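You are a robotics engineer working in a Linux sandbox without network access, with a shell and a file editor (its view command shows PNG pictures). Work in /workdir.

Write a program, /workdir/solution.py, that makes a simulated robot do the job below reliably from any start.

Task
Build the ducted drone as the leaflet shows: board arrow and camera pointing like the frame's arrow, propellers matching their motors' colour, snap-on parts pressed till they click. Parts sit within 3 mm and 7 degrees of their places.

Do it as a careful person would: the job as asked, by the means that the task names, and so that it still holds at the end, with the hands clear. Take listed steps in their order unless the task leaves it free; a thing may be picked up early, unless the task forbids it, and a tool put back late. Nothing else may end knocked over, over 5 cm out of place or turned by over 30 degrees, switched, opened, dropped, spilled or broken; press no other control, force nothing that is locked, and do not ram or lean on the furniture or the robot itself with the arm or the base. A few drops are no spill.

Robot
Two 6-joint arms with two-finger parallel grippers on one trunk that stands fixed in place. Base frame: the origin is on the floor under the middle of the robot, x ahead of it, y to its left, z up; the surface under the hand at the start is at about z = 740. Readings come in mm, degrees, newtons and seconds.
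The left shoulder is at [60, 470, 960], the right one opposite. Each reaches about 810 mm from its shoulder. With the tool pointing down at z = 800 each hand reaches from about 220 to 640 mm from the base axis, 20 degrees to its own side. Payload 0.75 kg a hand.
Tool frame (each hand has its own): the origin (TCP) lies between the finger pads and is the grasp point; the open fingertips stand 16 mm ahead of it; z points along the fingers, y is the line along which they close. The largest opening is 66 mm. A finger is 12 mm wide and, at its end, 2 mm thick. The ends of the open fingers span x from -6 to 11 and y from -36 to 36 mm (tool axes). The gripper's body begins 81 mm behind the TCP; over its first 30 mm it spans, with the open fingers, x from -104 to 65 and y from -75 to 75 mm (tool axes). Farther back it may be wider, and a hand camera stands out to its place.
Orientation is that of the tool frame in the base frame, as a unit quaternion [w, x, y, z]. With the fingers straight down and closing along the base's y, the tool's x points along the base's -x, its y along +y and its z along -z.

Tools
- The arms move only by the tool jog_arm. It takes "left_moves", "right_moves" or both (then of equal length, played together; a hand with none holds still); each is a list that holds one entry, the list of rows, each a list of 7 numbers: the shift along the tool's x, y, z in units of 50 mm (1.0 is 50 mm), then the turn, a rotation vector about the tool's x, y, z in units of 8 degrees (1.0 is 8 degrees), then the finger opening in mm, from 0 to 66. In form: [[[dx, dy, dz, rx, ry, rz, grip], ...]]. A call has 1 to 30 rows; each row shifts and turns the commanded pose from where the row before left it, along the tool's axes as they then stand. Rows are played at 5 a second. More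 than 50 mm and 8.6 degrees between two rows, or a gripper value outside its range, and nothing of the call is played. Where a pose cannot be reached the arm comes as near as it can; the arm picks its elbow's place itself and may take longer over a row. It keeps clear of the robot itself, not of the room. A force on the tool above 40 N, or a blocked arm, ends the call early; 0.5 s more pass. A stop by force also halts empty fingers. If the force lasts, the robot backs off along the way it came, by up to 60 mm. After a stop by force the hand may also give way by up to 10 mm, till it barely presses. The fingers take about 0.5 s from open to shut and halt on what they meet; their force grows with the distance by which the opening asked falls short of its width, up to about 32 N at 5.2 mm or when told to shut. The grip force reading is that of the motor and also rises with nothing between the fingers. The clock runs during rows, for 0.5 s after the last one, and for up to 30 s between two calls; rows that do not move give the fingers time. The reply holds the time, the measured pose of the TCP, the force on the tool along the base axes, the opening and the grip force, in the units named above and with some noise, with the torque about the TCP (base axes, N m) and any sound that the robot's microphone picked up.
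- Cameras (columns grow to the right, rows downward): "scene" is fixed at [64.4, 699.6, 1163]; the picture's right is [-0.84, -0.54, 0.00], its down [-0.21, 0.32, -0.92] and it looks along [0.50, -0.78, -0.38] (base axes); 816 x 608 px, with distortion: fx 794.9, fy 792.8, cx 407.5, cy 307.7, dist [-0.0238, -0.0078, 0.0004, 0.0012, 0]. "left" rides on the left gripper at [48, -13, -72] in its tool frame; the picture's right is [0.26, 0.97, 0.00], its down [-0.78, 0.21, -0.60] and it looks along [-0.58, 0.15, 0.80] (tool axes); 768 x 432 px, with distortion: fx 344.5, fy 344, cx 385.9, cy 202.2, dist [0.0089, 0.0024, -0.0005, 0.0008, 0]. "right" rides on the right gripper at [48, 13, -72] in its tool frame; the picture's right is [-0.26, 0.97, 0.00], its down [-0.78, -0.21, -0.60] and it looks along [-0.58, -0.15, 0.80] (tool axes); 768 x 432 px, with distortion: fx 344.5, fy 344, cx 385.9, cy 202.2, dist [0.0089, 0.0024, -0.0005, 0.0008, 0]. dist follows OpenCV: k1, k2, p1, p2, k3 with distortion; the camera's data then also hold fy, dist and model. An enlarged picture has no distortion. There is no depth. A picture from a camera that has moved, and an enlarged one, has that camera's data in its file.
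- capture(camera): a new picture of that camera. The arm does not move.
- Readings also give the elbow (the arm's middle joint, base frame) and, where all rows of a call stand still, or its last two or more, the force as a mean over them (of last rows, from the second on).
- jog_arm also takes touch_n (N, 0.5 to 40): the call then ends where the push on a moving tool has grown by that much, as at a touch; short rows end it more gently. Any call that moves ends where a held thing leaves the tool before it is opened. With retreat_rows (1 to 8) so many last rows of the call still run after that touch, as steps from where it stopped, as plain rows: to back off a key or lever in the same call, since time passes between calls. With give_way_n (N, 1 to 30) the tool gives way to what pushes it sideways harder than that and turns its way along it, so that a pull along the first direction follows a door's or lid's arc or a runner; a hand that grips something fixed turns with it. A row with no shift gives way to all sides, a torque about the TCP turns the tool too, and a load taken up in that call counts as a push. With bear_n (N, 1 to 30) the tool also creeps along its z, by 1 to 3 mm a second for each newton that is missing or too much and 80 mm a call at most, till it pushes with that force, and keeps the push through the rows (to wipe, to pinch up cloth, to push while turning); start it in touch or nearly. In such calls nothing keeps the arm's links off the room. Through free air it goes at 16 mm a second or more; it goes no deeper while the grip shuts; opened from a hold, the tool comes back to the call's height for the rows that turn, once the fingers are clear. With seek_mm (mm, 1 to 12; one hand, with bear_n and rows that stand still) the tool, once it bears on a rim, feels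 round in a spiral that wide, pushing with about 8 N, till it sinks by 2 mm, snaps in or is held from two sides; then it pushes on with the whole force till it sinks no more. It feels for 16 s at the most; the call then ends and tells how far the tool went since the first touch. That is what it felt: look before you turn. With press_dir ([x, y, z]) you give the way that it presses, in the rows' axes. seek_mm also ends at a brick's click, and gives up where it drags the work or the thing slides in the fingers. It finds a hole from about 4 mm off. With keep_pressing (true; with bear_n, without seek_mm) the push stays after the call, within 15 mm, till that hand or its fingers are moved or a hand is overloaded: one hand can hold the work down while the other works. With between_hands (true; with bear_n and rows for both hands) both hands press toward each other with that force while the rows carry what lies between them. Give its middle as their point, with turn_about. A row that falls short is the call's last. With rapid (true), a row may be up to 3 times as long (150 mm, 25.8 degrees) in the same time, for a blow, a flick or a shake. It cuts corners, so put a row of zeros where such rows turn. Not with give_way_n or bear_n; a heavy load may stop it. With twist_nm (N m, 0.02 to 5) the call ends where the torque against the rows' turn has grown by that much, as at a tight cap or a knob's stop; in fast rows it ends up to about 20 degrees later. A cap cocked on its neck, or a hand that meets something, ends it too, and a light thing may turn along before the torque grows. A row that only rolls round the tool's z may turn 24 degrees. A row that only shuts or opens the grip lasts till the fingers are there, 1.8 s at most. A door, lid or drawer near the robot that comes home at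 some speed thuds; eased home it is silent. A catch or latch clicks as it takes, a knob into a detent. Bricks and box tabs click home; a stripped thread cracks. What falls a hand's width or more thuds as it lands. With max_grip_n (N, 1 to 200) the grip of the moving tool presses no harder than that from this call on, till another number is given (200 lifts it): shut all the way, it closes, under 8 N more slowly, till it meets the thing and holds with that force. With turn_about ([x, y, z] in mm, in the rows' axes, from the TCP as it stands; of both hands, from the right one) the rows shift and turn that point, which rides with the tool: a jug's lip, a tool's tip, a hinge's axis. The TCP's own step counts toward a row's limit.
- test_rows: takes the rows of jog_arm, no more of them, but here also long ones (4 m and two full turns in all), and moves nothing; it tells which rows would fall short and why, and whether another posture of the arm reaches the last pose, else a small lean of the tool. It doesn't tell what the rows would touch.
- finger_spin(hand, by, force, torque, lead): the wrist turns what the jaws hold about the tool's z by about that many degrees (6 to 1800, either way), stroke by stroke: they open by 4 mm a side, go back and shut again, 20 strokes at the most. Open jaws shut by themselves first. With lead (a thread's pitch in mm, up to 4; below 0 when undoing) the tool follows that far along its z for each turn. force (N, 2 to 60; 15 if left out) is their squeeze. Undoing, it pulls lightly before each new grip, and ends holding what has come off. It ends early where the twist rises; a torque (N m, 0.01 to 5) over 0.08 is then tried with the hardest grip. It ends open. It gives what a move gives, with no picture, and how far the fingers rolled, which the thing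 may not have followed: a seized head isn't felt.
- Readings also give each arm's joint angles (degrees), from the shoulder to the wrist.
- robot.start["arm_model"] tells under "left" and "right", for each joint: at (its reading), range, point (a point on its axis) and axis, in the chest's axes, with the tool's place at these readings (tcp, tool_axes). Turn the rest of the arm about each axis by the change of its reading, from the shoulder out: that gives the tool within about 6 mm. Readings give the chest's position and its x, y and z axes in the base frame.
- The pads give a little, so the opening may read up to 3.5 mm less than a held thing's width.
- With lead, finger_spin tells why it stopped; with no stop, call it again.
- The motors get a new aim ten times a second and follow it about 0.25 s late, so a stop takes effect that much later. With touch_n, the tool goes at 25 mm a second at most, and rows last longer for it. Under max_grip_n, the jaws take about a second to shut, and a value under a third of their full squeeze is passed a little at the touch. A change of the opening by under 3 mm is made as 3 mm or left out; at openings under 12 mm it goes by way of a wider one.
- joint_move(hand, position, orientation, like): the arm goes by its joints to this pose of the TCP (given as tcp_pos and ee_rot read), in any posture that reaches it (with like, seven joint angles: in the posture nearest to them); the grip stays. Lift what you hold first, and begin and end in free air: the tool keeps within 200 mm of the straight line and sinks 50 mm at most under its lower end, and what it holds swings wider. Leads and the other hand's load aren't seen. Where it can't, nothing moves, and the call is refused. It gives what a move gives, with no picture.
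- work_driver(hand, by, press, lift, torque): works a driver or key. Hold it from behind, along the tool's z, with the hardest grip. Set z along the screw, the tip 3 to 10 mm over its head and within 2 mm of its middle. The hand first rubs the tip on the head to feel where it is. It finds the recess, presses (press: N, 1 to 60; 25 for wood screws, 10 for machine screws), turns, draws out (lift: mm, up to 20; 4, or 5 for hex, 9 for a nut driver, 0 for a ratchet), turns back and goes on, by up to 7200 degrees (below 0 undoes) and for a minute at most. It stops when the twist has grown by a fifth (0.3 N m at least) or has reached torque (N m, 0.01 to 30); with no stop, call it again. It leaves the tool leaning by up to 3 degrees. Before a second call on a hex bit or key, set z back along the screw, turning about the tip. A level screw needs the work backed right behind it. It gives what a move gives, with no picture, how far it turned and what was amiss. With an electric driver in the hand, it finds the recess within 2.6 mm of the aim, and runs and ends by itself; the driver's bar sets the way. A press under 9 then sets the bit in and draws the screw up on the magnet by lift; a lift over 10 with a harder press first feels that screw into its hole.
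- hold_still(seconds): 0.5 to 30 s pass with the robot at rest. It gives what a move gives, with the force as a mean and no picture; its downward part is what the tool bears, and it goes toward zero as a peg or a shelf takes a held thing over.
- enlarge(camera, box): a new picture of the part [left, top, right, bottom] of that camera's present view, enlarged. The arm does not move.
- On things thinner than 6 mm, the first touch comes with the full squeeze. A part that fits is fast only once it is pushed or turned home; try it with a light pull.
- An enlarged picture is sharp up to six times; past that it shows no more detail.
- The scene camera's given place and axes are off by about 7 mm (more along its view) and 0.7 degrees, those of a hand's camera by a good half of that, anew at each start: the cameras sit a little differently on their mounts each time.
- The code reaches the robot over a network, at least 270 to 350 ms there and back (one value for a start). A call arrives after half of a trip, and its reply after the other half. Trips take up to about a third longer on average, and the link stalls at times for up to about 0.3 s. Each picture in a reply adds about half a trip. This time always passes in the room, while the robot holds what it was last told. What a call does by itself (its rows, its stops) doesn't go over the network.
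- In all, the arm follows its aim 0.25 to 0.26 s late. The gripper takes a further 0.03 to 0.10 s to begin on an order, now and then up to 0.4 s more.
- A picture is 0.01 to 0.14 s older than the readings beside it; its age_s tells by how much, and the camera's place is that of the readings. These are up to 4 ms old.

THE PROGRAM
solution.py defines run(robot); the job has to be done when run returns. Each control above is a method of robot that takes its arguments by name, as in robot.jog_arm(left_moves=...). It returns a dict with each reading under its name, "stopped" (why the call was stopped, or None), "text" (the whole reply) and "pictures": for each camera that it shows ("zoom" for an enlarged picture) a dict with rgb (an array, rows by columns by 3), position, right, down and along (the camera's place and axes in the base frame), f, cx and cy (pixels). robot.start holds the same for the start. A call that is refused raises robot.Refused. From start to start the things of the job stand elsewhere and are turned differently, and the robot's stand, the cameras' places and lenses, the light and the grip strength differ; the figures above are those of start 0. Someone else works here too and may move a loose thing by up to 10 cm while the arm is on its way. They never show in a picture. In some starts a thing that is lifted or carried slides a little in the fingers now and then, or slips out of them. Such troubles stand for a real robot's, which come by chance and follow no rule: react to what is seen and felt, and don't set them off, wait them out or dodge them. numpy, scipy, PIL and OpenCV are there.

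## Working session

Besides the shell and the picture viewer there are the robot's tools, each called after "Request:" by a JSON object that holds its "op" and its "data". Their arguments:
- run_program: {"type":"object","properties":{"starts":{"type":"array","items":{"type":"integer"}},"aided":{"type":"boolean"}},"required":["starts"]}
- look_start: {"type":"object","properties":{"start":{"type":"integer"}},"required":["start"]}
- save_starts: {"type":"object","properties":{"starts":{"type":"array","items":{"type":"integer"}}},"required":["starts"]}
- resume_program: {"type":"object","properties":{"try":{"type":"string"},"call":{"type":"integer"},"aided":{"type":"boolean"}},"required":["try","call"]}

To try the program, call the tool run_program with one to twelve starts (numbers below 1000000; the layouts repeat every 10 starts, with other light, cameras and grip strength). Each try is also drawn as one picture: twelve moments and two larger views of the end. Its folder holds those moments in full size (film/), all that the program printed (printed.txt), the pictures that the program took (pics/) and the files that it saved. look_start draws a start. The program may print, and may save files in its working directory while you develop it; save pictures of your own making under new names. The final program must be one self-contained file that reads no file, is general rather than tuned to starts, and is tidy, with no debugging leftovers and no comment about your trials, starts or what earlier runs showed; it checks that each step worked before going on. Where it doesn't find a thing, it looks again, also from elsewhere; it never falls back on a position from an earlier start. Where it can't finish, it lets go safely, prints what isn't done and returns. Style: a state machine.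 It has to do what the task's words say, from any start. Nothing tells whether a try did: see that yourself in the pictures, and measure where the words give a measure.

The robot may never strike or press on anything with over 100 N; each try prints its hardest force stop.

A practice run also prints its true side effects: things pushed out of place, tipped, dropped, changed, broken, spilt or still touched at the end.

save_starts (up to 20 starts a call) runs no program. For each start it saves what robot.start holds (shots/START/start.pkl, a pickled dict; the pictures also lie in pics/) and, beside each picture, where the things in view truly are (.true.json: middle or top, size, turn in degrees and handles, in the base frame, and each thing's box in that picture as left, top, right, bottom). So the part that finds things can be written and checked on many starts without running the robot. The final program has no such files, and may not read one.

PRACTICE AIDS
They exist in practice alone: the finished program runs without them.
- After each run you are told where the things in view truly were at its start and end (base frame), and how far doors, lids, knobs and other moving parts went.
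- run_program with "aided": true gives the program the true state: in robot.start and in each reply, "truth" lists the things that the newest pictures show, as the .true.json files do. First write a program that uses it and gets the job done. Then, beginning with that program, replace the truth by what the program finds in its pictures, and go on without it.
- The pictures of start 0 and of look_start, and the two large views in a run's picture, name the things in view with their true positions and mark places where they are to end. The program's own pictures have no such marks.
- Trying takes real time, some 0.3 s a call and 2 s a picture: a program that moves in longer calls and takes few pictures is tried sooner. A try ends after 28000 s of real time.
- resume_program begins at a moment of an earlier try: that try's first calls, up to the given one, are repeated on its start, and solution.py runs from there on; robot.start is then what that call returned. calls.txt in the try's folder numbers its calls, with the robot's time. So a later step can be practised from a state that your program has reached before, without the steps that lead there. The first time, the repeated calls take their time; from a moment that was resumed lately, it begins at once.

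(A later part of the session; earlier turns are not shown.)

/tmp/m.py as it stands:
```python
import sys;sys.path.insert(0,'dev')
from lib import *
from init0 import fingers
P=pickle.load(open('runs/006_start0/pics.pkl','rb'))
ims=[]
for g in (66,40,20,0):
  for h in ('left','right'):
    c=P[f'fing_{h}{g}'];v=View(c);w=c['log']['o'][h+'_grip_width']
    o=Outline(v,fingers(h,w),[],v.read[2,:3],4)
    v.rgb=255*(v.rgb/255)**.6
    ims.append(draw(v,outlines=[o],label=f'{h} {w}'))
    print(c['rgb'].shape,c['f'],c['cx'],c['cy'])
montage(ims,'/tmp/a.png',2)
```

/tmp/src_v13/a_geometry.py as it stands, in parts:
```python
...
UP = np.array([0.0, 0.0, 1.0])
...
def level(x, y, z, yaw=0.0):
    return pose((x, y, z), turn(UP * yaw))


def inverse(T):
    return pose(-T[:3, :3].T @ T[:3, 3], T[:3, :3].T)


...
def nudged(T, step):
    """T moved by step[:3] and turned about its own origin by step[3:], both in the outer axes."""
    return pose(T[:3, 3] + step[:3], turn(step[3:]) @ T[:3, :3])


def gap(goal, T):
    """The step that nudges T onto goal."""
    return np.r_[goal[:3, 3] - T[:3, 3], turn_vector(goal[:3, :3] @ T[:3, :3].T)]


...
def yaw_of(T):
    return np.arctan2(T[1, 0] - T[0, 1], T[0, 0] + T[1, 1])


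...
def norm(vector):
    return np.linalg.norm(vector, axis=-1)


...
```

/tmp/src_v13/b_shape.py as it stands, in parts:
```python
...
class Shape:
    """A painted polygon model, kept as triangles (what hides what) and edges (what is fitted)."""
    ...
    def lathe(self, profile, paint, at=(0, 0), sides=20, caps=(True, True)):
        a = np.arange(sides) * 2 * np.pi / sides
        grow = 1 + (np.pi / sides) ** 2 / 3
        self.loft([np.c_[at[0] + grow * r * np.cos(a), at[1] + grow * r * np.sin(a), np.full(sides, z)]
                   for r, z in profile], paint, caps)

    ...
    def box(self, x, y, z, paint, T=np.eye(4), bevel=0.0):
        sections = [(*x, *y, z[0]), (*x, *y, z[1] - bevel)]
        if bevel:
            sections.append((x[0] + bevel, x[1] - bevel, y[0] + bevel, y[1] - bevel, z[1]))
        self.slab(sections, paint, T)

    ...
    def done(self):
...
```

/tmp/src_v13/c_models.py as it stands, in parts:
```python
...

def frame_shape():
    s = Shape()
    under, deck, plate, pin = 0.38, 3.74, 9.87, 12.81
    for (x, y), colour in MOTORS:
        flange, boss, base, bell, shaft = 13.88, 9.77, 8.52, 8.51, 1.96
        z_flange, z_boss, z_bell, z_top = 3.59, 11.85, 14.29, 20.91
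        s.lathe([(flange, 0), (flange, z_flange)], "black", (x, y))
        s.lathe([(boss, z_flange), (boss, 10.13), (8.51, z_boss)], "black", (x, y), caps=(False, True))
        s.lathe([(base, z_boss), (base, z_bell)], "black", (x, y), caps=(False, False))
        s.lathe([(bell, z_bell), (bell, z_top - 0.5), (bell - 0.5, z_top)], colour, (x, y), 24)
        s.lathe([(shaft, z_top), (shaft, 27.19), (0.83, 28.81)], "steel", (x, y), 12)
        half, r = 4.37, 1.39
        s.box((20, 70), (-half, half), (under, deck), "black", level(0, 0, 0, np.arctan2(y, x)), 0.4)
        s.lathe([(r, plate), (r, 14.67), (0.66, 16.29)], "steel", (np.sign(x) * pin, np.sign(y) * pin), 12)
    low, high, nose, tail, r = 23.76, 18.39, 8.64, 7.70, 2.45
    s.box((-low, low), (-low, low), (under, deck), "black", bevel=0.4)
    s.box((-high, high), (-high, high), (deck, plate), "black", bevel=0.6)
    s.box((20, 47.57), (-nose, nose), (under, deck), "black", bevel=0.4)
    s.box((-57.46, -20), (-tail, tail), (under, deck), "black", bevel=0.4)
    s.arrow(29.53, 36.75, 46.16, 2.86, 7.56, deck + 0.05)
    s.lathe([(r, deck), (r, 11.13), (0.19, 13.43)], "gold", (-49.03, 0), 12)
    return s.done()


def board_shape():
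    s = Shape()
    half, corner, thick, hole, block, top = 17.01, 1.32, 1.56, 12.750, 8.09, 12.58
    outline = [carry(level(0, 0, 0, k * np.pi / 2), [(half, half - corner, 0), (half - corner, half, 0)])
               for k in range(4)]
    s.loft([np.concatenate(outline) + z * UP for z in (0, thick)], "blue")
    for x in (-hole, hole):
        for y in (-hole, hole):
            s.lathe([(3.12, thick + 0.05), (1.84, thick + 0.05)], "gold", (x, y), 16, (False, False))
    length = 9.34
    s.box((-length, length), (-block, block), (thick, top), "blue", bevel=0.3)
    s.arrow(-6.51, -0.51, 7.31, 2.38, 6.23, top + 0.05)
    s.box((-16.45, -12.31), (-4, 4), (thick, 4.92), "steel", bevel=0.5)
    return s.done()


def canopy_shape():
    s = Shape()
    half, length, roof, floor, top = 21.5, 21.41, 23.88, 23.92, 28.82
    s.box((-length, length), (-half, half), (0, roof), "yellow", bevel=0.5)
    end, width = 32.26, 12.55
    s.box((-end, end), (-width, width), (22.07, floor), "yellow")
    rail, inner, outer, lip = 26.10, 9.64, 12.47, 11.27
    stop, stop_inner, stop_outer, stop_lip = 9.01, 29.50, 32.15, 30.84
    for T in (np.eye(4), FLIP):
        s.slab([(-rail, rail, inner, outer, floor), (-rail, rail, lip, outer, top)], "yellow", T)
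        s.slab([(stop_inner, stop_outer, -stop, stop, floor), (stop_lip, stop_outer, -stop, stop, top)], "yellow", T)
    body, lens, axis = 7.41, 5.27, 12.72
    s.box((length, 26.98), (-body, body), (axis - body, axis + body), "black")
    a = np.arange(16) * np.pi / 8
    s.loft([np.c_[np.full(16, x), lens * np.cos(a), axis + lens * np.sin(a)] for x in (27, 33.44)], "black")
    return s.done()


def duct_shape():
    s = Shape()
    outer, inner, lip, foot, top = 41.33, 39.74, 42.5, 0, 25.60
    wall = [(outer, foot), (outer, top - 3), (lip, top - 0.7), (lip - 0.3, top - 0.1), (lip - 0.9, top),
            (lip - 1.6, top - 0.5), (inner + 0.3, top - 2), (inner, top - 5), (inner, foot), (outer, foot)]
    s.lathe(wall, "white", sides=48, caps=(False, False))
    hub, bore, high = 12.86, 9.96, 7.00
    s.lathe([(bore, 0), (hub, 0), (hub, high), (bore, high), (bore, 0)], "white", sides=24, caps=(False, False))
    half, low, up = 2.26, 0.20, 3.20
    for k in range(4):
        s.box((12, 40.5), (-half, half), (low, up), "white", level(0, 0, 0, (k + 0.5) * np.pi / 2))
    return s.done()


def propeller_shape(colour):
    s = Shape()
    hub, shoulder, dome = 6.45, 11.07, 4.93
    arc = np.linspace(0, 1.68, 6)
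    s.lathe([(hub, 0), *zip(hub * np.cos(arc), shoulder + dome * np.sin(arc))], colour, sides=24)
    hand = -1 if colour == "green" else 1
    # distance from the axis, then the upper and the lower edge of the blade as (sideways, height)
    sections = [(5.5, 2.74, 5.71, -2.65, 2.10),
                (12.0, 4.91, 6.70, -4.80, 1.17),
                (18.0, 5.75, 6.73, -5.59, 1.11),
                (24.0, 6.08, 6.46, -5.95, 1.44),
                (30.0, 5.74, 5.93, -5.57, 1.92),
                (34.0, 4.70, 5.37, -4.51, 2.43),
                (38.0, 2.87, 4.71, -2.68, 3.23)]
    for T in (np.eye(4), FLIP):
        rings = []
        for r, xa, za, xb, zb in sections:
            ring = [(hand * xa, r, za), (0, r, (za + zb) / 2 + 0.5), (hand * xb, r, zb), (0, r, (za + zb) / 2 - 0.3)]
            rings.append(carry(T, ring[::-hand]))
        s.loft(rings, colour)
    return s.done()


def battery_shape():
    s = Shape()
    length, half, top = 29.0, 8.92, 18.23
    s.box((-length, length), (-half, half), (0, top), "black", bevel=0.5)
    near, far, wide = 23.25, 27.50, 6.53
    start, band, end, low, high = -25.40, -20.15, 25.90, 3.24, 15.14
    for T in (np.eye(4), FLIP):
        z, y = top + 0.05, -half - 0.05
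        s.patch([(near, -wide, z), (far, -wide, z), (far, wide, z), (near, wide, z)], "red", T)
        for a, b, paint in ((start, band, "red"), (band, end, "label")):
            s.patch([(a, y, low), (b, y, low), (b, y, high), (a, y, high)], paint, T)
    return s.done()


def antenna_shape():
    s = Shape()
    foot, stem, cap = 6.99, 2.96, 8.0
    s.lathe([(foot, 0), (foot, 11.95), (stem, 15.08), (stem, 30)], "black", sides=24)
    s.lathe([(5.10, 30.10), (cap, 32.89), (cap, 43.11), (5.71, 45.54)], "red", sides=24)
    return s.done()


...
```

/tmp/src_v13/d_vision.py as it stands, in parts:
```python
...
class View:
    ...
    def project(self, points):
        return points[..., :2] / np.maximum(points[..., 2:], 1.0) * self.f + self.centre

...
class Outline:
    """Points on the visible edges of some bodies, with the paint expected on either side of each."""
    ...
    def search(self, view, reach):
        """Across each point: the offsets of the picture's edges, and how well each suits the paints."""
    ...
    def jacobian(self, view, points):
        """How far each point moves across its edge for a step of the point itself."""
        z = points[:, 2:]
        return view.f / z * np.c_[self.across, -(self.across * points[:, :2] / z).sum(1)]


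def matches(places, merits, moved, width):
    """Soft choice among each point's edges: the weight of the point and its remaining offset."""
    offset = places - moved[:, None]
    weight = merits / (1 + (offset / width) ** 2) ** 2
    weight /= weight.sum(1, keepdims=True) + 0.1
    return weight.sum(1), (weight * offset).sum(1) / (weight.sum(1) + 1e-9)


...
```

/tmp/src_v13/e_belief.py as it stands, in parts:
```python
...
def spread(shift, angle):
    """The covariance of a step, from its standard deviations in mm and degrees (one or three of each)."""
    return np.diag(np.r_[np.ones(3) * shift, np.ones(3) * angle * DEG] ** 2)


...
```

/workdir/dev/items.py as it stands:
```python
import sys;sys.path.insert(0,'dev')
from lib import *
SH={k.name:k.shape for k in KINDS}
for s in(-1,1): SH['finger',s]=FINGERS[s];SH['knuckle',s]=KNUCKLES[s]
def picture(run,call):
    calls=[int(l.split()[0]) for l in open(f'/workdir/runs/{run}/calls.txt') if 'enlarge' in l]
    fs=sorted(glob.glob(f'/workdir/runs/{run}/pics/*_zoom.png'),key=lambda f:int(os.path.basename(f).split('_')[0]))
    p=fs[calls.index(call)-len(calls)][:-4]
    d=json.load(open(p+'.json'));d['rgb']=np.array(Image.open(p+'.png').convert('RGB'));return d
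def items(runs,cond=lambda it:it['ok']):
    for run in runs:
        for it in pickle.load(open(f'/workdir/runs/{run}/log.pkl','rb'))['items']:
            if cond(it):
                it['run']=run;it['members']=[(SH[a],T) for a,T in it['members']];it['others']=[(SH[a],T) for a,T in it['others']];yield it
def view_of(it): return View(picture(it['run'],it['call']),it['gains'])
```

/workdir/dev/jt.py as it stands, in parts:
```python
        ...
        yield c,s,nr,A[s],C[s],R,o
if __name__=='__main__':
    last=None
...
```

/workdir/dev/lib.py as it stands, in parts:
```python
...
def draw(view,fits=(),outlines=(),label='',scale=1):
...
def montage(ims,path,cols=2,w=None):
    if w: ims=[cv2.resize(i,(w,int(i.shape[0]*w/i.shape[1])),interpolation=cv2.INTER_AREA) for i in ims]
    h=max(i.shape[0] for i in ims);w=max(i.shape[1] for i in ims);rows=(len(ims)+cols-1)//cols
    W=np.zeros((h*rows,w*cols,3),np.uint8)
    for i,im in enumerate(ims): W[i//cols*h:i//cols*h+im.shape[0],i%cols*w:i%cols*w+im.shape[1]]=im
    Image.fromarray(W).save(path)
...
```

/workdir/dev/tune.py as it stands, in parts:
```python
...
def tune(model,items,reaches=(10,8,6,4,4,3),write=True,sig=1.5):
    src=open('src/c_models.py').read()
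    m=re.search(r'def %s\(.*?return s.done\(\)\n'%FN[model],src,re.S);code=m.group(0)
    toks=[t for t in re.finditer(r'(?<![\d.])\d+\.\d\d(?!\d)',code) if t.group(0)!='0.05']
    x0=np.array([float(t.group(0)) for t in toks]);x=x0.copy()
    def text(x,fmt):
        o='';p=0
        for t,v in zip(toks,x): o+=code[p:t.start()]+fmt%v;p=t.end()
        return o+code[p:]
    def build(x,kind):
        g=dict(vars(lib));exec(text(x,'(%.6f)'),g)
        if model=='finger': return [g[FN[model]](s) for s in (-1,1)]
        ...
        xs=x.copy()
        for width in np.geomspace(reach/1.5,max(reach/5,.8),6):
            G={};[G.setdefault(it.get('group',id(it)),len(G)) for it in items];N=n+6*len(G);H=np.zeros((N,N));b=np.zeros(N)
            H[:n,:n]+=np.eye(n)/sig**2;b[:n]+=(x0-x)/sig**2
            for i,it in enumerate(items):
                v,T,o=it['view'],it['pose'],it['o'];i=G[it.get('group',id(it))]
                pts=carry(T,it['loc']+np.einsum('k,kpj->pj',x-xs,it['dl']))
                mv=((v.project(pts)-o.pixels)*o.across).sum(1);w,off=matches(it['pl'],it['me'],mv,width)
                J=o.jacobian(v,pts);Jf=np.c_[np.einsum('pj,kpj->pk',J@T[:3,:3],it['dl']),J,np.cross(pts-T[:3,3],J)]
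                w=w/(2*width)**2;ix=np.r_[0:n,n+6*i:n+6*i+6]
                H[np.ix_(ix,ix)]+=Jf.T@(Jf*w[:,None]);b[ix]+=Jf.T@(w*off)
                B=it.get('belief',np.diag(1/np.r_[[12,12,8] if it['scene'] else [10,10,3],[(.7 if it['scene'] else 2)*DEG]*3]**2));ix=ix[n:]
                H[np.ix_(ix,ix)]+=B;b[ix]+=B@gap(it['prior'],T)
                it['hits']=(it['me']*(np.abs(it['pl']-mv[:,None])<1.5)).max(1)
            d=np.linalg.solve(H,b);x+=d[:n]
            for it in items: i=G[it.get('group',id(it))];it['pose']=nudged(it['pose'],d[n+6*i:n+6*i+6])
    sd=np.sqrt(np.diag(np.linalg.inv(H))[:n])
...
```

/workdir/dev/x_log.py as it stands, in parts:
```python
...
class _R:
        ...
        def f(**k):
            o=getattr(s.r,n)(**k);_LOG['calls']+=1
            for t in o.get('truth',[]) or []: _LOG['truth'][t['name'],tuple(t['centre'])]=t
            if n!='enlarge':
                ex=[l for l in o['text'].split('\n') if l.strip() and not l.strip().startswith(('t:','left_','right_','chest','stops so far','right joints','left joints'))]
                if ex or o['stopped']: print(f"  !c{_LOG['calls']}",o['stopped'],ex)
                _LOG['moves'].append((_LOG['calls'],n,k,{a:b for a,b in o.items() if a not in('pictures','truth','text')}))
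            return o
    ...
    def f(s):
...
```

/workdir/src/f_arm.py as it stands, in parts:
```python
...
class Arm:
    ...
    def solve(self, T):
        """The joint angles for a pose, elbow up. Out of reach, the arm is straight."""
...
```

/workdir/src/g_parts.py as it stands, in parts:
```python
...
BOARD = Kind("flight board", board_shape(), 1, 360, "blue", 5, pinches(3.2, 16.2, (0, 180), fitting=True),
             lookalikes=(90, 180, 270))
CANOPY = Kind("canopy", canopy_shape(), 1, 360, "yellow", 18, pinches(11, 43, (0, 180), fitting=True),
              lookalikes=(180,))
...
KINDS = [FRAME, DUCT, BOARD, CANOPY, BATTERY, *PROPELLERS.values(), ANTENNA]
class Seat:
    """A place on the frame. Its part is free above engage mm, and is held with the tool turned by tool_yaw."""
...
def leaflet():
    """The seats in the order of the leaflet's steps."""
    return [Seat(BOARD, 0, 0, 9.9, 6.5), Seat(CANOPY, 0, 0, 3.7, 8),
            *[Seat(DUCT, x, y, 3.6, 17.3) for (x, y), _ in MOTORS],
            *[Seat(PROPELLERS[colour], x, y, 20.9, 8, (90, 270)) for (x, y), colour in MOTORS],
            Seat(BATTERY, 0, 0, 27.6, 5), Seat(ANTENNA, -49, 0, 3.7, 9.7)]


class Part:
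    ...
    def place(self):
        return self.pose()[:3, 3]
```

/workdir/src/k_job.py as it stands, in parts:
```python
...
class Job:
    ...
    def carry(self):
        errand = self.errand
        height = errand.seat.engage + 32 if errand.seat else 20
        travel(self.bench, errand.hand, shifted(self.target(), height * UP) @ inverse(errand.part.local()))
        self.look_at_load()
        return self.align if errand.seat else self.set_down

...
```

```bash
cd /workdir; grep -E "votes|held at|seated|bear|heard|APPROACH|ALIGN|rouble" runs/014_start2/log.txt | cut -c1-170; tail -12 runs/014_start2/log.txt | cut -c1-220
```

```text
APPROACH c42 t=41.3 cpu=13 right duct at [ 365.9  -218.53] roll -22 lean 0 cost 0.0 q [ 40.  31. 109.   0.  40. -22.] -> [ 350. -340.]
APPROACH c84 t=106.6 cpu=13 right frame at [ 546.9  -113.86] roll 41 lean 8 cost 0.3 q [38. 64. 42. -6. 68. 44.] -> [ 410. -175.]
   votes frame [    0 -1701   -24 -1667]
APPROACH c127 t=165.0 cpu=14 right flight board at [ 465.99 -383.04] roll -7 lean 0 cost 0.0 q [ 12.  33. 104.   0.  43.  -7.] -> seat
   votes flight board [   0 -233 -295 -238]
ALIGN c168 t=220.4 cpu=15 
ALIGN c188 t=245.2 cpu=15 
ALIGN c209 t=270.4 cpu=15 
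ALIGN c226 t=290.8 cpu=16 
   bear c250 moved [ 0.22 -0.05 -0.5 ] F [-8.23  0.24 18.8 ] 15.9 clicks 0
   held at seat flight board 0 [ 1.02  0.07 -0.36  0.33 -0.9  -0.12] [-0.83  0.61 -0.36]
   seated flight board [-0.66  0.39 -0.2   0.09 -0.18 -0.07]
APPROACH c258 t=327.9 cpu=16 right canopy at [ 627.2  -392.58] roll 21 lean 0 cost 0.0 q [ 8. 60. 47.  0. 72. 21.] -> seat
   votes canopy [  0 -12]
ALIGN c290 t=371.5 cpu=17 
  !c319 None ['heard: snap']
   bear c319 moved [-0.01  0.14 -0.9 ] F [-12.46   0.42  21.6 ] 42.2 clicks 1
   held at seat canopy 1 [ 0.34  0.18 -0.6  -0.08  0.01 -0.03] [-0.38  0.08 -0.6 ]
   seated canopy [-0.09  0.17 -0.22  0.43 -0.3  -0.07]
APPROACH c327 t=416.2 cpu=19 right duct at [358.98   0.59] roll 40 lean 0 cost 0.0 q [57. 57. 56.  0. 67. 40.] -> seat
ALIGN c357 t=459.5 cpu=19 
ALIGN c379 t=486.9 cpu=19 
ALIGN c397 t=508.7 cpu=20 
   bear c424 moved [ 0.28  0.06 -0.2 ] F [-6.04 -0.06 21.63] 25.9 clicks 0
  !c425 None ['heard: snap']
   bear c425 moved [-0.24 -0.2  -0.9 ] F [-3.93 -0.28 23.02] 25.9 clicks 1
   held at seat duct 1 [-0.97 -0.14  2.28  0.24 -0.14 -0.11] [ 0.83 -0.52  2.28]
   seated duct [  0.93  -0.57   3.47   0.32  -0.36 179.7 ]
APPROACH c433 t=551.4 cpu=21 right duct at [ 346.37 -339.85] roll -21 lean 0 cost 0.0 q [ 25.  22. 128.   0.  30. -21.] -> seat
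ALIGN c473 t=606.1 cpu=22 
ALIGN c494 t=632.5 cpu=22 
ALIGN c512 t=654.6 cpu=23 
ALIGN c530 t=676.8 cpu=24 
  !c556 None ['heard: snap']
   bear c556 moved [ 0.09  0.35 -1.2 ] F [-2.12  0.42 21.58] 25.9 clicks 1
   held at seat duct 1 [-0.72 -0.29  2.54  0.39  0.18  0.2 ] [ 0.74 -0.23  2.54]
   seated duct [   1.13   -0.35    3.7    -0.35   -0.44 -179.87]
APPROACH c564 t=717.1 cpu=25 right duct at [ 626.45 -305.28] roll -74 lean 0 cost 0.0 q [ 17.  66.  37.   0.  77. -74.] -> seat
ALIGN c589 t=755.4 cpu=26 
ALIGN c607 t=777.8 cpu=26 
ALIGN c625 t=799.5 cpu=26 
ALIGN c642 t=820.0 cpu=27 
ALIGN c660 t=841.8 cpu=27 
ALIGN c677 t=862.3 cpu=27 
   bear c704 moved [ 0.36  0.   -0.2 ] F [-11.86  -0.29  18.19] 25.9 clicks 0
   bear c705 moved [ 0.28  0.06 -0.1 ] F [-2.98 -0.17 20.15] 25.9 clicks 0
  !c706 None ['heard: snap']
   bear c706 moved [-0.39  0.14 -0.8 ] F [-5.91  0.25 20.82] 25.9 clicks 1
   held at seat duct 1 [-0.91 -0.15  2.16 -0.24 -0.19 -0.33] [ 0.8  -0.46  2.16]
   seated duct [ 1.02 -0.45  3.58  0.23 -0.07 89.52]
APPROACH c714 t=906.5 cpu=28 left duct at [640.4   96.46] roll 60 lean 22 cost 5.4 q [-39.  66.  37.  14.  58.  50.] -> [320.   0.]
APPROACH c718 t=910.7 cpu=28 left duct at [652.98  94.93] roll -71 lean 22 cost 5.4 q [-29.  66.  38.  -9.  55. -65.] -> [320.   0.]
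APPROACH c763 t=910.7 cpu=29 right duct at [321.43  -2.15] roll -11 lean 0 cost 0.0 q [ 61.  52.  65.  -0.  62. -11.] -> seat
ALIGN c792 t=1027.0 cpu=29 
ALIGN c814 t=1055.0 cpu=30 
   bear c840 moved [ 0.28 -0.01 -0.2 ] F [ 1.2   0.67 16.2 ] 25.9 clicks 0
   bear c841 moved [ 0.14 -0.   -0.1 ] F [-2.11  0.09 19.07] 25.9 clicks 0
  !c842 None ['heard: snap']
   bear c842 moved [-0.7   0.16 -1.  ] F [ 0.03  0.59 21.27] 25.9 clicks 1
   held at seat duct 1 [-0.83 -0.27  2.05  0.59  0.25  0.49] [ 0.81 -0.32  2.05]
   seated duct [ 0.95 -0.43  3.31 -0.11  0.24 90.48]
APPROACH c850 t=1098.7 cpu=32 left green propeller at [462.1  218.86] roll 34 lean 0 cost 0.0 q [-32.  41.  87.   0.  51.  34.] -> [320.   0.]
APPROACH c892 t=1103.5 cpu=32 right green propeller at [318.68   0.15] roll -24 lean 0 cost 0.0 q [ 61.  52.  65.  -0.  63. -24.] -> seat
ALIGN c921 t=1206.2 cpu=33 
ALIGN c942 t=1232.2 cpu=33 
   bear c966 moved [ 0.17 -0.11 -0.1 ] F [-4.38  0.87 18.61] 11.8 clicks 0
  !c967 None ['heard: snap']
   bear c967 moved [-0.03  0.14 -1.  ] F [ 1.79  0.37 22.11] 11.8 clicks 1
   held at seat green propeller 1 [ 0.74  0.75  0.31 -0.1  -0.4   0.23] [-1.05 -0.11  0.31]
   seated green propeller [-0.54 -0.48  0.45  0.06  0.19 -0.22]
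APPROACH c976 t=1271.8 cpu=34 left orange propeller at [460.99 126.42] roll 37 lean 0 cost 0.0 q [-41.  50.  69.   0.  61.  37.] -> [320.   0.]
APPROACH c1031 t=1277.2 cpu=35 right orange propeller at [319.58   0.75] roll -21 lean 0 cost 0.0 q [ 61.  53.  65.  -0.  63. -21.] -> seat
ALIGN c1082 t=1427.4 cpu=35 
   bear c1108 moved [ 0.22  0.06 -0.4 ] F [-1.33  0.22 18.5 ] 11.8 clicks 0
   bear c1109 moved [-0.07  0.07 -0.1 ] F [-5.65 -0.03 19.01] 11.8 clicks 0
  !c1110 None ['heard: snap']
   bear c1110 moved [-0.28  0.16 -0.9 ] F [-0.93  0.21 20.56] 11.8 clicks 1
   held at seat orange propeller 1 [ 0.77  0.47  0.87 -0.26 -0.35 -0.32] [-0.89  0.13  0.87]
   seated orange propeller [-0.31  0.1   0.78  0.16 -0.58 -0.75]
APPROACH c1118 t=1471.7 cpu=37 left orange propeller at [601.04 212.13] roll 52 lean 8 cost 0.3 q [-24.  64.  42.  -7.  70.  57.] -> [320.   0.]
APPROACH c1164 t=1478.3 cpu=37 right orange propeller at [319.45   0.94] roll -5 lean 0 cost 0.0 q [61. 53. 65.  0. 63. -5.] -> seat
ALIGN c1193 t=1589.9 cpu=38 
   bear c1222 moved [ 0.28  0.06 -0.1 ] F [-4.64 -0.09 16.64] 11.8 clicks 0
  !c1223 None ['heard: snap']
   bear c1223 moved [ 0.08  0.31 -1.2 ] F [-6.73  0.46 20.03] 11.8 clicks 1
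   held at seat orange propeller 1 [ 0.01  0.25  0.27 -0.14 -0.32 -0.22] [-0.17 -0.18  0.27]
   seated orange propeller [-0.16 -0.01  0.33 -0.07 -0.5  -0.44]
APPROACH c1231 t=1635.9 cpu=40 left green propeller at [675.47 220.26] roll 40 lean 33 cost 5.5 q [-15.  67.  42. -30.  52.  62.] -> [320.   0.]
APPROACH c1276 t=1641.6 cpu=40 right green propeller at [318.49   0.67] roll -0 lean 0 cost 0.0 q [61. 52. 65.  0. 63. -0.] -> seat
ALIGN c1317 t=1767.9 cpu=40 
Trouble: the frame is not where it was
  [205 c1290 r green propeller table ok 0.70] n=278 span=0.0 step [ 0.25  0.35 -0.75] [ 0.21 -0.05  0.06] sd [0.1  0.1  0.27] m=2
   glide to 7.0 c1290: 25.9(0.9,-0.8) 22.3(0.7,-0.9) 18.3(1.7,-0.9) 17.9(-2.0,-0.8) 17.5(-2.1,-0.6) 15.7(-1.4,-0.6) 13.1(-0.8,-0.4) 9.7(1.1,0.1) 7.4(2.2,0.1) ang [-0.07  0.13 -0.23]
   glide to 7.0 c1300: 28.6(0.4,0.0) 20.2(2.8,0.2) 19.0(2.1,0.3) 17.8(0.6,0.1) 14.9(0.6,0.3) 13.5(0.6,0.3) 10.6(0.3,0.2) 8.7(0.4,0.2) 6.9(0.0,0.1) ang [ 0.68 -0.23  0.16]
   glide to 0.0 c1308: 6.9(0.0,0.1) 5.6(-0.5,-0.1) 2.7(-0.6,0.1) 2.3(-0.6,0.2) 1.3(-0.5,0.2) -0.4(-0.5,0.1) ang [ 0.63 -0.12  0.02]
CARRY c1314 t=1760.8 cpu=40 
  [206 c1317 r green propeller hand ok 0.69] n=141 span=0.0 step [-0.69  0.39  1.04] [-0.88  0.36 -0.03] sd [0.09 0.11 0.43] m=2 held [ 0.69 -0.25 -0.94  0.83 -0.44  0.02]
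ALIGN c1317 t=1767.9 cpu=40 
  [207 c1318 r frame table FAIL 0.36] n=2374 span=0.0 step [0.   1.16 1.27] [-0.03  0.06 -0.06] sd [0.09 0.11 0.21] m=3
  [208 c1319 r frame table FAIL 0.37/0.15/0.13] n=2187 span=16 step [-0.12  1.07  1.02] [-0.37  0.35 -0.17] sd [0.12 0.13 0.27] m=3
Trouble: the frame is not where it was
left [-0.11  0.02 -0.01  0.09 -0.64  1.15]
right [-0.26 -0.17  0.31  1.2   1.7   1.28]
```

```bash
cd /workdir; grep -E "votes|held at|seated|bear|heard|rouble" runs/014_start1/log.txt | cut -c1-170; tail -8 runs/014_start1/log.txt | cut -c1-220;  tail -8 runs/014_start0/log.txt | cut -c1-220
```

```text
   votes frame [    0 -1460   -81 -1432]
   votes flight board [   0 -181 -311 -237]
   bear c263 moved [ 0.22 -0.05 -0.2 ] F [-1.04 -0.   19.54] 16.0 clicks 0
   held at seat flight board 0 [ 0.49  0.46 -0.54 -0.46  0.82  0.07] [-0.68 -0.03 -0.53]
   seated flight board [-0.68 -0.11 -0.17 -0.06 -0.19 -0.02]
   votes canopy [0 0]
   bear c328 moved [ 0.14  0.01 -0.1 ] F [-0.99 -0.55 18.67] 42.2 clicks 0
   bear c329 moved [ 0.08 -0.06 -0.4 ] F [-1.67 -0.25 21.8 ] 42.2 clicks 0
   bear c330 moved [ 0.   0.  -0.8] F [ 0.29 -0.03 25.76] 42.2 clicks 0
   bear c331 moved [ 0.15 -0.13 -0.1 ] F [ 3.33 -0.15 30.76] 42.2 clicks 0
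   bear c332 moved [0. 0. 0.] F [-6.79 -0.13 32.14] 42.2 clicks 0
   bear c333 moved [ 0.08 -0.06  0.  ] F [-0.32 -0.12 35.77] 42.2 clicks 0
   bear c334 moved [ 0.06  0.08 -0.2 ] F [-1.9  -0.66 39.31] 42.2 clicks 0
   held at seat canopy 0 [ 0.72  0.61 -0.87 -0.03 -0.19 -0.03] [-0.94 -0.   -0.86]
   seated canopy [-0.75 -0.   -0.64  0.2  -0.07  0.  ]
  !c419 None ['heard: snap']
Trouble: the duct is not in the hand
PRESS c424 t=579.3 cpu=20 
  [80 c426 r frame table FAIL 0.19] n=815 span=0.0 step [-1.    0.72  0.39] [ 0.01 -0.1   1.27] sd [0.16 0.11 0.22] m=3
  [81 c427 r frame table ok 0.48/0.32/0.11] n=659 span=16 step [4.3  3.21 0.14] [-0.05  0.02  1.3 ] sd [0.21 0.1  0.27] m=1
  [82 c428 r duct hand FAIL 0.36] n=945 span=0.0 step [0.3  0.25 0.61] [ 0.14 -0.63  0.4 ] sd [0.06 0.04 0.09] m=5 held [-0.88  0.14 -0.1  -0.52  0.36  0.02]
  [83 c429 r duct hand FAIL 0.38/0.41/0.29] n=849 span=8 step [-0.54 -1.42  1.45] [-6.99  4.67  1.09] sd [0.06 0.04 0.1 ] m=4 held [-0.88  0.14 -0.1  -0.52  0.36  0.02]
Trouble: the duct is not in the hand
left [-1.3   0.27  0.05  3.4  -0.03 -0.57]
right [ 0.23 -0.03  0.19  0.39 -0.89  0.82]
  [158 c920 r frame table ok 0.45/0.21/0.17] n=1952 span=16 step [-0.67 -0.94 -0.32] [-0.01 -0.42  0.02] sd [0.13 0.11 0.31] m=1
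   glide to 24.0 c920: 39.7(-3.6,-1.4) 38.8(-2.6,-1.1) 36.3(-0.6,-0.1) 34.7(0.2,-0.3) 33.5(0.8,-0.2) 32.1(1.0,-0.3) 29.7(1.0,0.5) 27.2(1.8,0.5) 24.7(1.9,0.5) ang [ 0.25 -1.06 -0.04]
  [159 c929 r green propeller hand ok 0.70] n=226 span=0.0 step [-0.03  0.05  0.12] [-0.16  0.02  0.03] sd [0.05 0.07 0.16] m=0 held [-0.77 -0.07 -1.69  0.36  0.14 -0.17]
  [160 c930 r frame table FAIL 0.42] n=2012 span=0.0 step [ 0.44  0.28 -0.71] [ 0.05 -0.09  0.07] sd [0.1  0.09 0.25] m=2
  [161 c931 r frame table FAIL 0.41/0.22/0.15] n=1798 span=16 step [ 0.14  0.32 -0.37] [-0.16 -0.12 -0.07] sd [0.12 0.1  0.29] m=0
Trouble: the frame is not where it was
left [-1.    0.2   0.13  3.06 -0.11 -0.07]
right [ 0.15 -0.02  0.25  0.27  0.04  2.  ]
```

```bash
cd /workdir; grep -E "canopy (table|hand)|duct (on|hand)" runs/014_start1/log.txt | cut -c1-60; cat dev/m.py; grep -E "duct on" runs/014_start2/log.txt | cut -c1-60
```

```text
  [6 c14 r canopy table ok 0.68/0.68/0.37] n=950 span=10 ste
  [41 c94 r duct hand ok 0.56] n=1103 span=0.0 step [-1.26  
  [49 c179 r duct hand ok 0.56] n=1131 span=0.0 step [0.91 0
  [61 c273 r canopy table ok 0.58] n=1080 span=0.0 step [-0.
  [62 c283 r canopy table ok 0.63] n=1059 span=0.0 step [-0.
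  [63 c300 r canopy hand ok 0.50] n=1200 span=0.0 step [-0.9
  [65 c310 r canopy hand ok 0.51] n=1216 span=0.0 step [-0.0
  [68 c337 r canopy hand ok 0.52] n=1208 span=0.0 step [-0.0
  [73 c369 r duct hand ok 0.58] n=1140 span=0.0 step [0.58 0
  [75 c381 r duct hand ok 0.58] n=1139 span=0.0 step [ 0.01 
  [78 c400 r duct hand ok 0.59] n=1134 span=0.0 step [ 0.   
  [82 c428 r duct hand FAIL 0.36] n=945 span=0.0 step [0.3  
  [83 c429 r duct hand FAIL 0.38/0.41/0.29] n=849 span=8 ste
# m.py out.png cols width files...
import sys,cv2,numpy as np
out,cols,w=sys.argv[1],int(sys.argv[2]),int(sys.argv[3])
ims=[cv2.imread(f) for f in sys.argv[4:]]
ims=[cv2.resize(i,(w,int(i.shape[0]*w/i.shape[1])),interpolation=cv2.INTER_AREA) for i in ims]
h=max(i.shape[0] for i in ims);rows=(len(ims)+cols-1)//cols
W=np.zeros((h*rows,w*cols,3),np.uint8)
for k,i in enumerate(ims): W[k//cols*h:k//cols*h+i.shape[0],k%cols*w:k%cols*w+w]=i
cv2.imwrite(out,W)
  [84 c433 r duct on ok 0.76] n=1491 span=0.0 step [-0.17 -0
  [103 c564 r duct on ok 0.63] n=1482 span=0.0 step [-0.47 -
  [128 c714 r duct on ok 0.81] n=1513 span=0.0 step [-0.23 -
  [148 c850 r duct on ok 0.76] n=1514 span=0.0 step [-0.25 -
```

```bash
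cd /workdir; python3 dev/m.py /tmp/a.png 2 768 runs/014_start1/v061.jpg runs/014_start1/v063.jpg runs/014_start1/v082.jpg runs/014_start2/v128.jpg runs/014_start2/v207.jpg runs/014_start1/v078.jpg
```

```text
(no output)
```

View /tmp/a.png

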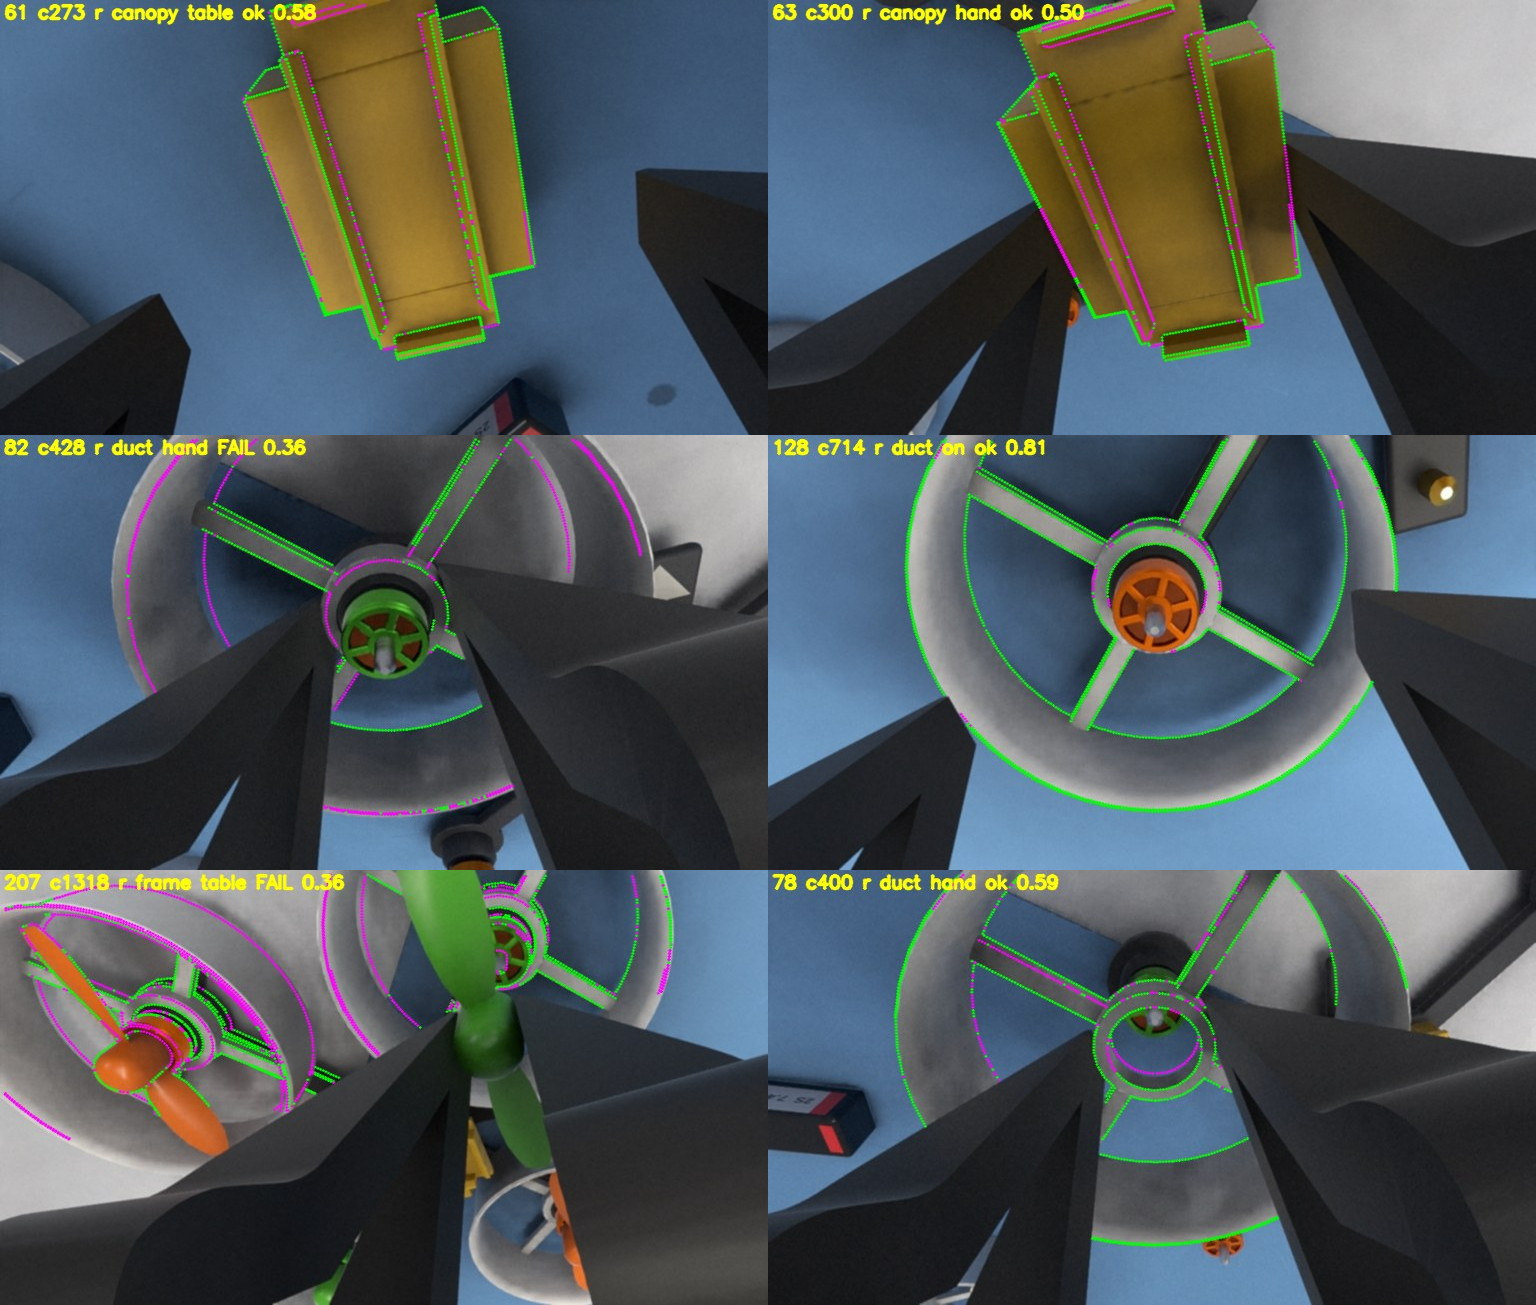

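```bash
cd /workdir; python3 - <<'EOF'
s=open('src/c_models.py').read()
a=s.index('def duct_shape');b=s.index('def propeller_shape')
s=s[:a]+'''def duct_shape():
    s = Shape()
    outer, inner, lip, foot, top = 42.24, 40.61, 43.43, 0.00, 26.16
    wall = [(outer, foot), (outer, top - 3), (lip, top - 0.7), (lip - 0.3, top - 0.1), (lip - 0.9, top),
            (lip - 1.6, top - 0.5), (inner + 0.3, top - 2), (inner, top - 5), (inner, foot), (outer, foot)]
    s.lathe(wall, "white", sides=48, caps=(False, False))
    hub, bore, high = 13.14, 10.18, 7.15
    s.lathe([(bore, 0), (hub, 0), (hub, high), (bore, high), (bore, 0)], "white", sides=24, caps=(False, False))
    half, low, up = 2.31, 0.20, 3.27
    for k in range(4):
        s.box((12, 41), (-half, half), (low, up), "white", level(0, 0, 0, (k + 0.5) * np.pi / 2))
    return s.done()


'''+s[b:]
open('src/c_models.py','w').write(s)
EOF
cat > dev/tune2.py <<'EOF'
# joint bundle adjustment of all model literals and seat heights on pipeline pictures
import sys,re;sys.path.insert(0,'dev')
from items import *
import lib
FN={'frame':'frame_shape','flight board':'board_shape','canopy':'canopy_shape','battery':'battery_shape','duct':'duct_shape','orange propeller':'propeller_shape','green propeller':'propeller_shape','antenna':'antenna_shape'}
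NAME={id(k.shape):k.name for k in KINDS}
SEATS=leaflet()
def tune(its,reaches=(12,8,6,4,3),sig=1.0,write=True,fixed=()):
    src=open('src/c_models.py').read();toks=[];span={}
    for fn in dict.fromkeys(FN.values()):
        m=re.search(r'def %s\(.*?return s.done\(\)\n'%fn,src,re.S);i0=len(toks)
        if fn not in fixed: toks+=[(m.start()+t.start(),m.start()+t.end()) for t in re.finditer(r'(?<![\d.])\d+\.\d\d(?!\d)',m.group(0)) if t.group(0)!='0.05']
        span[fn]=(m.start(),m.end(),i0,len(toks))
    zs=[f for f in span if f!='frame_shape'];nt=len(toks)
    x0=np.array([float(src[a:b]) for a,b in toks]+[next(s.place[2,3] for s in SEATS if FN[s.kind.name]==f) for f in zs]);x=x0.copy();n=len(x)
    def text(x,fmt,lo=0,hi=len(src)):
        o='';p=lo
        for (a,b),v in sorted(zip(toks,x)):
            if lo<=a<hi: o+=src[p:a]+fmt%v;p=b
        return o+src[p:hi]
    def build(x,name):
        g=dict(vars(lib));exec(text(x,'(%.6f)',*span[FN[name]][:2]),g);return g[FN[name]](*([name.split()[0]] if 'prop' in name else []))
    for it in its: it['view']=view_of(it);it['view'].rgb=it['view'].rgb.astype(np.float32)
    for reach in reaches:
        S={k:build(x,k) for k in FN};D={k:np.array([(build(x+.01*np.eye(n)[i],k).points-S[k].points)/.01 for i in range(*span[FN[k]][2:])]) for k in FN}
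        for it in its:
            v,T=it['view'],it['pose'];mem=[]
            for j,(name,M) in enumerate(it['group']):
                if j: M=M.copy();M[2,3]=x[nt+zs.index(FN[name])]
                mem.append((name,M))
            o=Outline(v,[(S[k],T@M) for k,M in mem],it['others'],it['up'],3.0);it['o']=o
            it['pl'],it['me']=o.search(v,reach);it['loc']=carry(inverse(T),o.points);dl=np.zeros((n,len(o.points),3),np.float32)
            for j,(name,M) in enumerate(mem):
                k=np.flatnonzero(o.body==j);e=S[name].edges[o.edge[k]];d=D[name];lo,hi=span[FN[name]][2:]
                if hi>lo: dl[lo:hi,k]=(d[:,e[:,0]]*(1-o.share[k,None])+d[:,e[:,1]]*o.share[k,None])@M[:3,:3].T
                if j: dl[nt+zs.index(FN[name]),k]=UP
            it['dl']=dl
        xs=x.copy()
        for width in np.geomspace(reach/1.5,max(reach/5,.8),5):
            H=np.eye(n)/sig**2;b=(x0-x)/sig**2
            for it in its:
                v,T,o=it['view'],it['pose'],it['o']
                pts=carry(T,it['loc']+np.tensordot(x-xs,it['dl'],1))
                mv=((v.project(pts)-o.pixels)*o.across).sum(1);w,off=matches(it['pl'],it['me'],mv,width)
                J=o.jacobian(v,pts);A=np.einsum('pj,kpj->pk',J@T[:3,:3],it['dl']);B=np.c_[J,np.cross(pts-T[:3,3],J)];w=w/(2*width)**2*.3
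                P=np.linalg.inv(it['cov']+spread(3,1));C=np.linalg.inv(B.T@(B*w[:,None])+P);E=A.T@(B*w[:,None]);g=B.T@(w*off)+P@gap(it['prior'],T)
                H+=A.T@(A*w[:,None])-E@C@E.T;b+=A.T@(w*off)-E@C@g;it['back']=C,E,g
                it['hits']=(it['me']*(np.abs(it['pl']-mv[:,None])<1.5)).max(1)
            d=np.linalg.solve(H,b);x+=d
            for it in its: C,E,g=it['back'];it['pose']=nudged(it['pose'],C@(g-E.T@d))
    sd=np.sqrt(np.diag(np.linalg.inv(H)))
    for fn,(a,b,lo,hi) in span.items(): print(fn,' '.join(f'{x0[i]:.2f}>{x[i]:.2f}'+(f'({sd[i]:.1f})' if sd[i]>.2 else '') for i in range(lo,hi) if abs(x[i]-x0[i])>.08))
    print('seats',' '.join(f'{f[:-6]} {x0[nt+i]:.2f}>{x[nt+i]:.2f}({sd[nt+i]:.2f})' for i,f in enumerate(zs)))
    for k in FN:
        q=[(it['hits'].mean(),(it['pose'][:3,3]-it['prior'][:3,3])@it['up']) for it in its if it['group'][0][0]==k]
        if q: print(k,len(q),'q,dz',np.mean(q,0),'minq',np.min(q,0)[0].round(2))
    if write: open('src/c_models.py','w').write(text(x,'%.2f').replace('--',''))
def collect(runs,every=3):
    out=[]
    for run in runs:
        last=None;cnt={}
        for it in items([run],lambda it:True):
            names=[NAME[id(s)] for s,_ in it['members']];it['group']=list(zip(names,[T for _,T in it['members']]));it['prior']=it['guess']
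            if it['kind']=='frame' and it['ok']: last=it
            if not it['ok'] or it['pose'][2,3]>260: continue
            if it['where']=='on':
                # the part just seated, together with the frame as just seen from the same place
                if last is None or it['n']-last['n']>2: continue
                M=inverse(last['pose'])@it['pose'];seat=min((s for s in SEATS if s.kind.name==it['kind']),key=lambda s:norm(s.place[:2,3]-M[:2,3]))
                if norm(seat.place[:2,3]-M[:2,3])>2.2 or M[2,3]>seat.place[2,3]+4.5: continue
                it['group']=last['group']+[(it['kind'],seat.place@level(0,0,0,yaw_of(M)))];it['pose']=it['prior']=last['pose'];it['cov']=last['cov'];it['others']=last['others'][:4];out.append(it)
            else:
                cnt[it['kind']]=cnt.get(it['kind'],0)+1
                if cnt[it['kind']]%every==0 or it['kind'] in('flight board','canopy','battery','antenna'): out.append(it)
    return out
if __name__=='__main__':
    its=collect(sys.argv[1:]);print(len(its));tune(its)
    sel=[it for it in its if it['where']=='on'][2::3][:6];ims=[]
    for it in sel:
        class F: outline=it['o'];hits=it['hits']
        ims.append(draw(it['view'],[F]))
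    montage(ims,'/tmp/a.png',2)
EOF
time python3 dev/tune2.py 014_start0 014_start2
```

```text
126
frame_shape 0.38>0.64 3.74>4.01 9.87>9.33 12.81>12.94 13.88>13.75 9.77>10.16 3.59>4.39 11.85>12.08 14.29>14.47 10.13>11.05 27.19>27.44 28.81>28.96(0.2) 1.39>0.98 14.67>14.92(0.8) 0.66>0.80 23.76>23.85 18.39>18.72 8.64>8.74 2.45>2.54 47.57>47.45 57.46>57.58 29.53>29.71 36.75>36.89 7.56>7.45 11.13>11.22(0.2) 0.19>0.63(0.3) 13.43>13.58(0.5)
board_shape 1.56>1.69 8.09>8.25 12.58>12.38 6.51>6.79 0.51>0.80 7.31>6.95 16.45>15.54 12.31>11.38 4.92>5.67
canopy_shape 23.92>23.77 28.82>28.68 32.26>32.17 9.64>9.90 29.50>28.74 30.84>30.72 7.41>7.68 12.72>12.62 26.98>26.74 33.44>33.00
battery_shape 
duct_shape 42.24>42.59 40.61>40.94 43.43>43.76 0.00>-0.54 26.16>25.43 13.14>13.58 10.18>10.26 7.15>6.23 0.20>-0.32 3.27>2.62
propeller_shape 1.68>1.82(0.2) 5.95>5.86 2.43>2.51(0.2) 2.87>2.97 3.23>3.33
antenna_shape 
seats board 9.90>11.16(0.10) canopy 3.70>4.34(0.10) battery 27.60>27.60(1.00) duct 3.60>4.64(0.08) propeller 20.90>21.57(0.13) antenna 3.70>3.70(1.00)
frame 53 q,dz [ 0.67 -0.47] minq 0.58
flight board 15 q,dz [ 0.68 -0.31] minq 0.64
canopy 15 q,dz [ 0.57 -0.65] minq 0.48
duct 28 q,dz [ 0.61 -1.54] minq 0.43
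orange propeller 6 q,dz [ 0.74 -0.57] minq 0.59
green propeller 9 q,dz [ 0.73 -0.67] minq 0.67
real	0m51.520s
user	1m0.743s
sys	0m1.929s
```

```bash
cd /workdir; python3 - <<'EOF'
s=open('src/c_models.py').read();o=open('/tmp/src_v13/c_models.py').read()
a=s.index('def duct_shape');b=s.index('def propeller_shape');d=s[a:b].replace('-0.54','0').replace('-0.32','0').replace('25.43','26.00').replace('6.23','6.80').replace('2.62','3.10')
a=o.index('def duct_shape');b=o.index('def propeller_shape')
open('src/c_models.py','w').write(o[:a]+d+o[b:])
s=open('src/g_parts.py').read()
s=s.replace('Seat(BOARD, 0, 0, 9.9, 6.5), Seat(CANOPY, 0, 0, 3.7, 8)','Seat(BOARD, 0, 0, 10, 6.5), Seat(CANOPY, 0, 0, 4, 8)').replace('x, y, 3.6, 17.3','x, y, 4, 17').replace('x, y, 20.9, 8','x, y, 21, 8').replace('0, 0, 27.6, 5','0, 0, 28, 5').replace('-49, 0, 3.7, 9.7','-49, 0, 4, 9.5')
open('src/g_parts.py','w').write(s)
s=open('dev/tune2.py').read()
s=s.replace("H=np.eye(n)/sig**2;b=(x0-x)/sig**2","S0=np.r_[[sig]*nt,[.02]*(n-nt)];H=np.diag(1/S0**2);b=(x0-x)/S0**2")
open('dev/tune2.py','w').write(s)
EOF
time python3 dev/tune2.py 014_start0 014_start2
```

```text
126
frame_shape 9.87>9.24 12.81>12.94 13.88>13.78 9.77>10.16 3.59>4.13 14.29>14.20 20.91>20.71 10.13>10.80 28.81>28.71 1.39>1.01 0.66>0.82 16.29>15.91 18.39>18.87 8.64>8.74 2.45>2.54 47.57>47.42 57.46>57.61 29.53>29.71 36.75>36.89 7.56>7.46 11.13>10.95
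board_shape 1.56>1.76 8.09>8.25 12.58>12.43 9.34>9.42 6.51>6.79 0.51>0.80 7.31>6.96 16.45>15.48 12.31>11.36 4.92>5.80
canopy_shape 23.92>23.82 28.82>28.74 32.26>32.17 22.07>22.19 9.64>9.90 29.50>28.73 30.84>30.72 7.41>7.68 26.98>26.78 33.44>33.00
battery_shape 
duct_shape 26.00>25.81 6.80>6.64
propeller_shape 6.45>6.37 11.07>11.41(0.2) 4.93>4.65(0.4) 1.68>1.84(0.2) 5.71>5.94 2.10>2.29(0.2) 6.70>6.96 1.17>1.36 6.73>6.97 1.11>1.34 6.46>6.69 5.95>5.84 1.44>1.66 5.93>6.17 1.92>2.23 5.37>5.60 4.51>4.42 2.43>2.76 2.87>2.99 4.71>4.97 3.23>3.57
antenna_shape 
seats board 10.00>10.02(0.02) canopy 4.00>4.00(0.02) battery 28.00>28.00(0.02) duct 4.00>3.99(0.02) propeller 21.00>21.01(0.02) antenna 4.00>4.00(0.02)
frame 53 q,dz [ 0.67 -0.15] minq 0.58
flight board 15 q,dz [ 0.68 -0.37] minq 0.64
canopy 15 q,dz [ 0.57 -0.72] minq 0.49
duct 28 q,dz [ 0.6  -1.91] minq 0.43
orange propeller 6 q,dz [ 0.75 -0.78] minq 0.61
green propeller 9 q,dz [ 0.72 -0.85] minq 0.66
real	0m52.383s
user	1m2.185s
sys	0m1.739s
```

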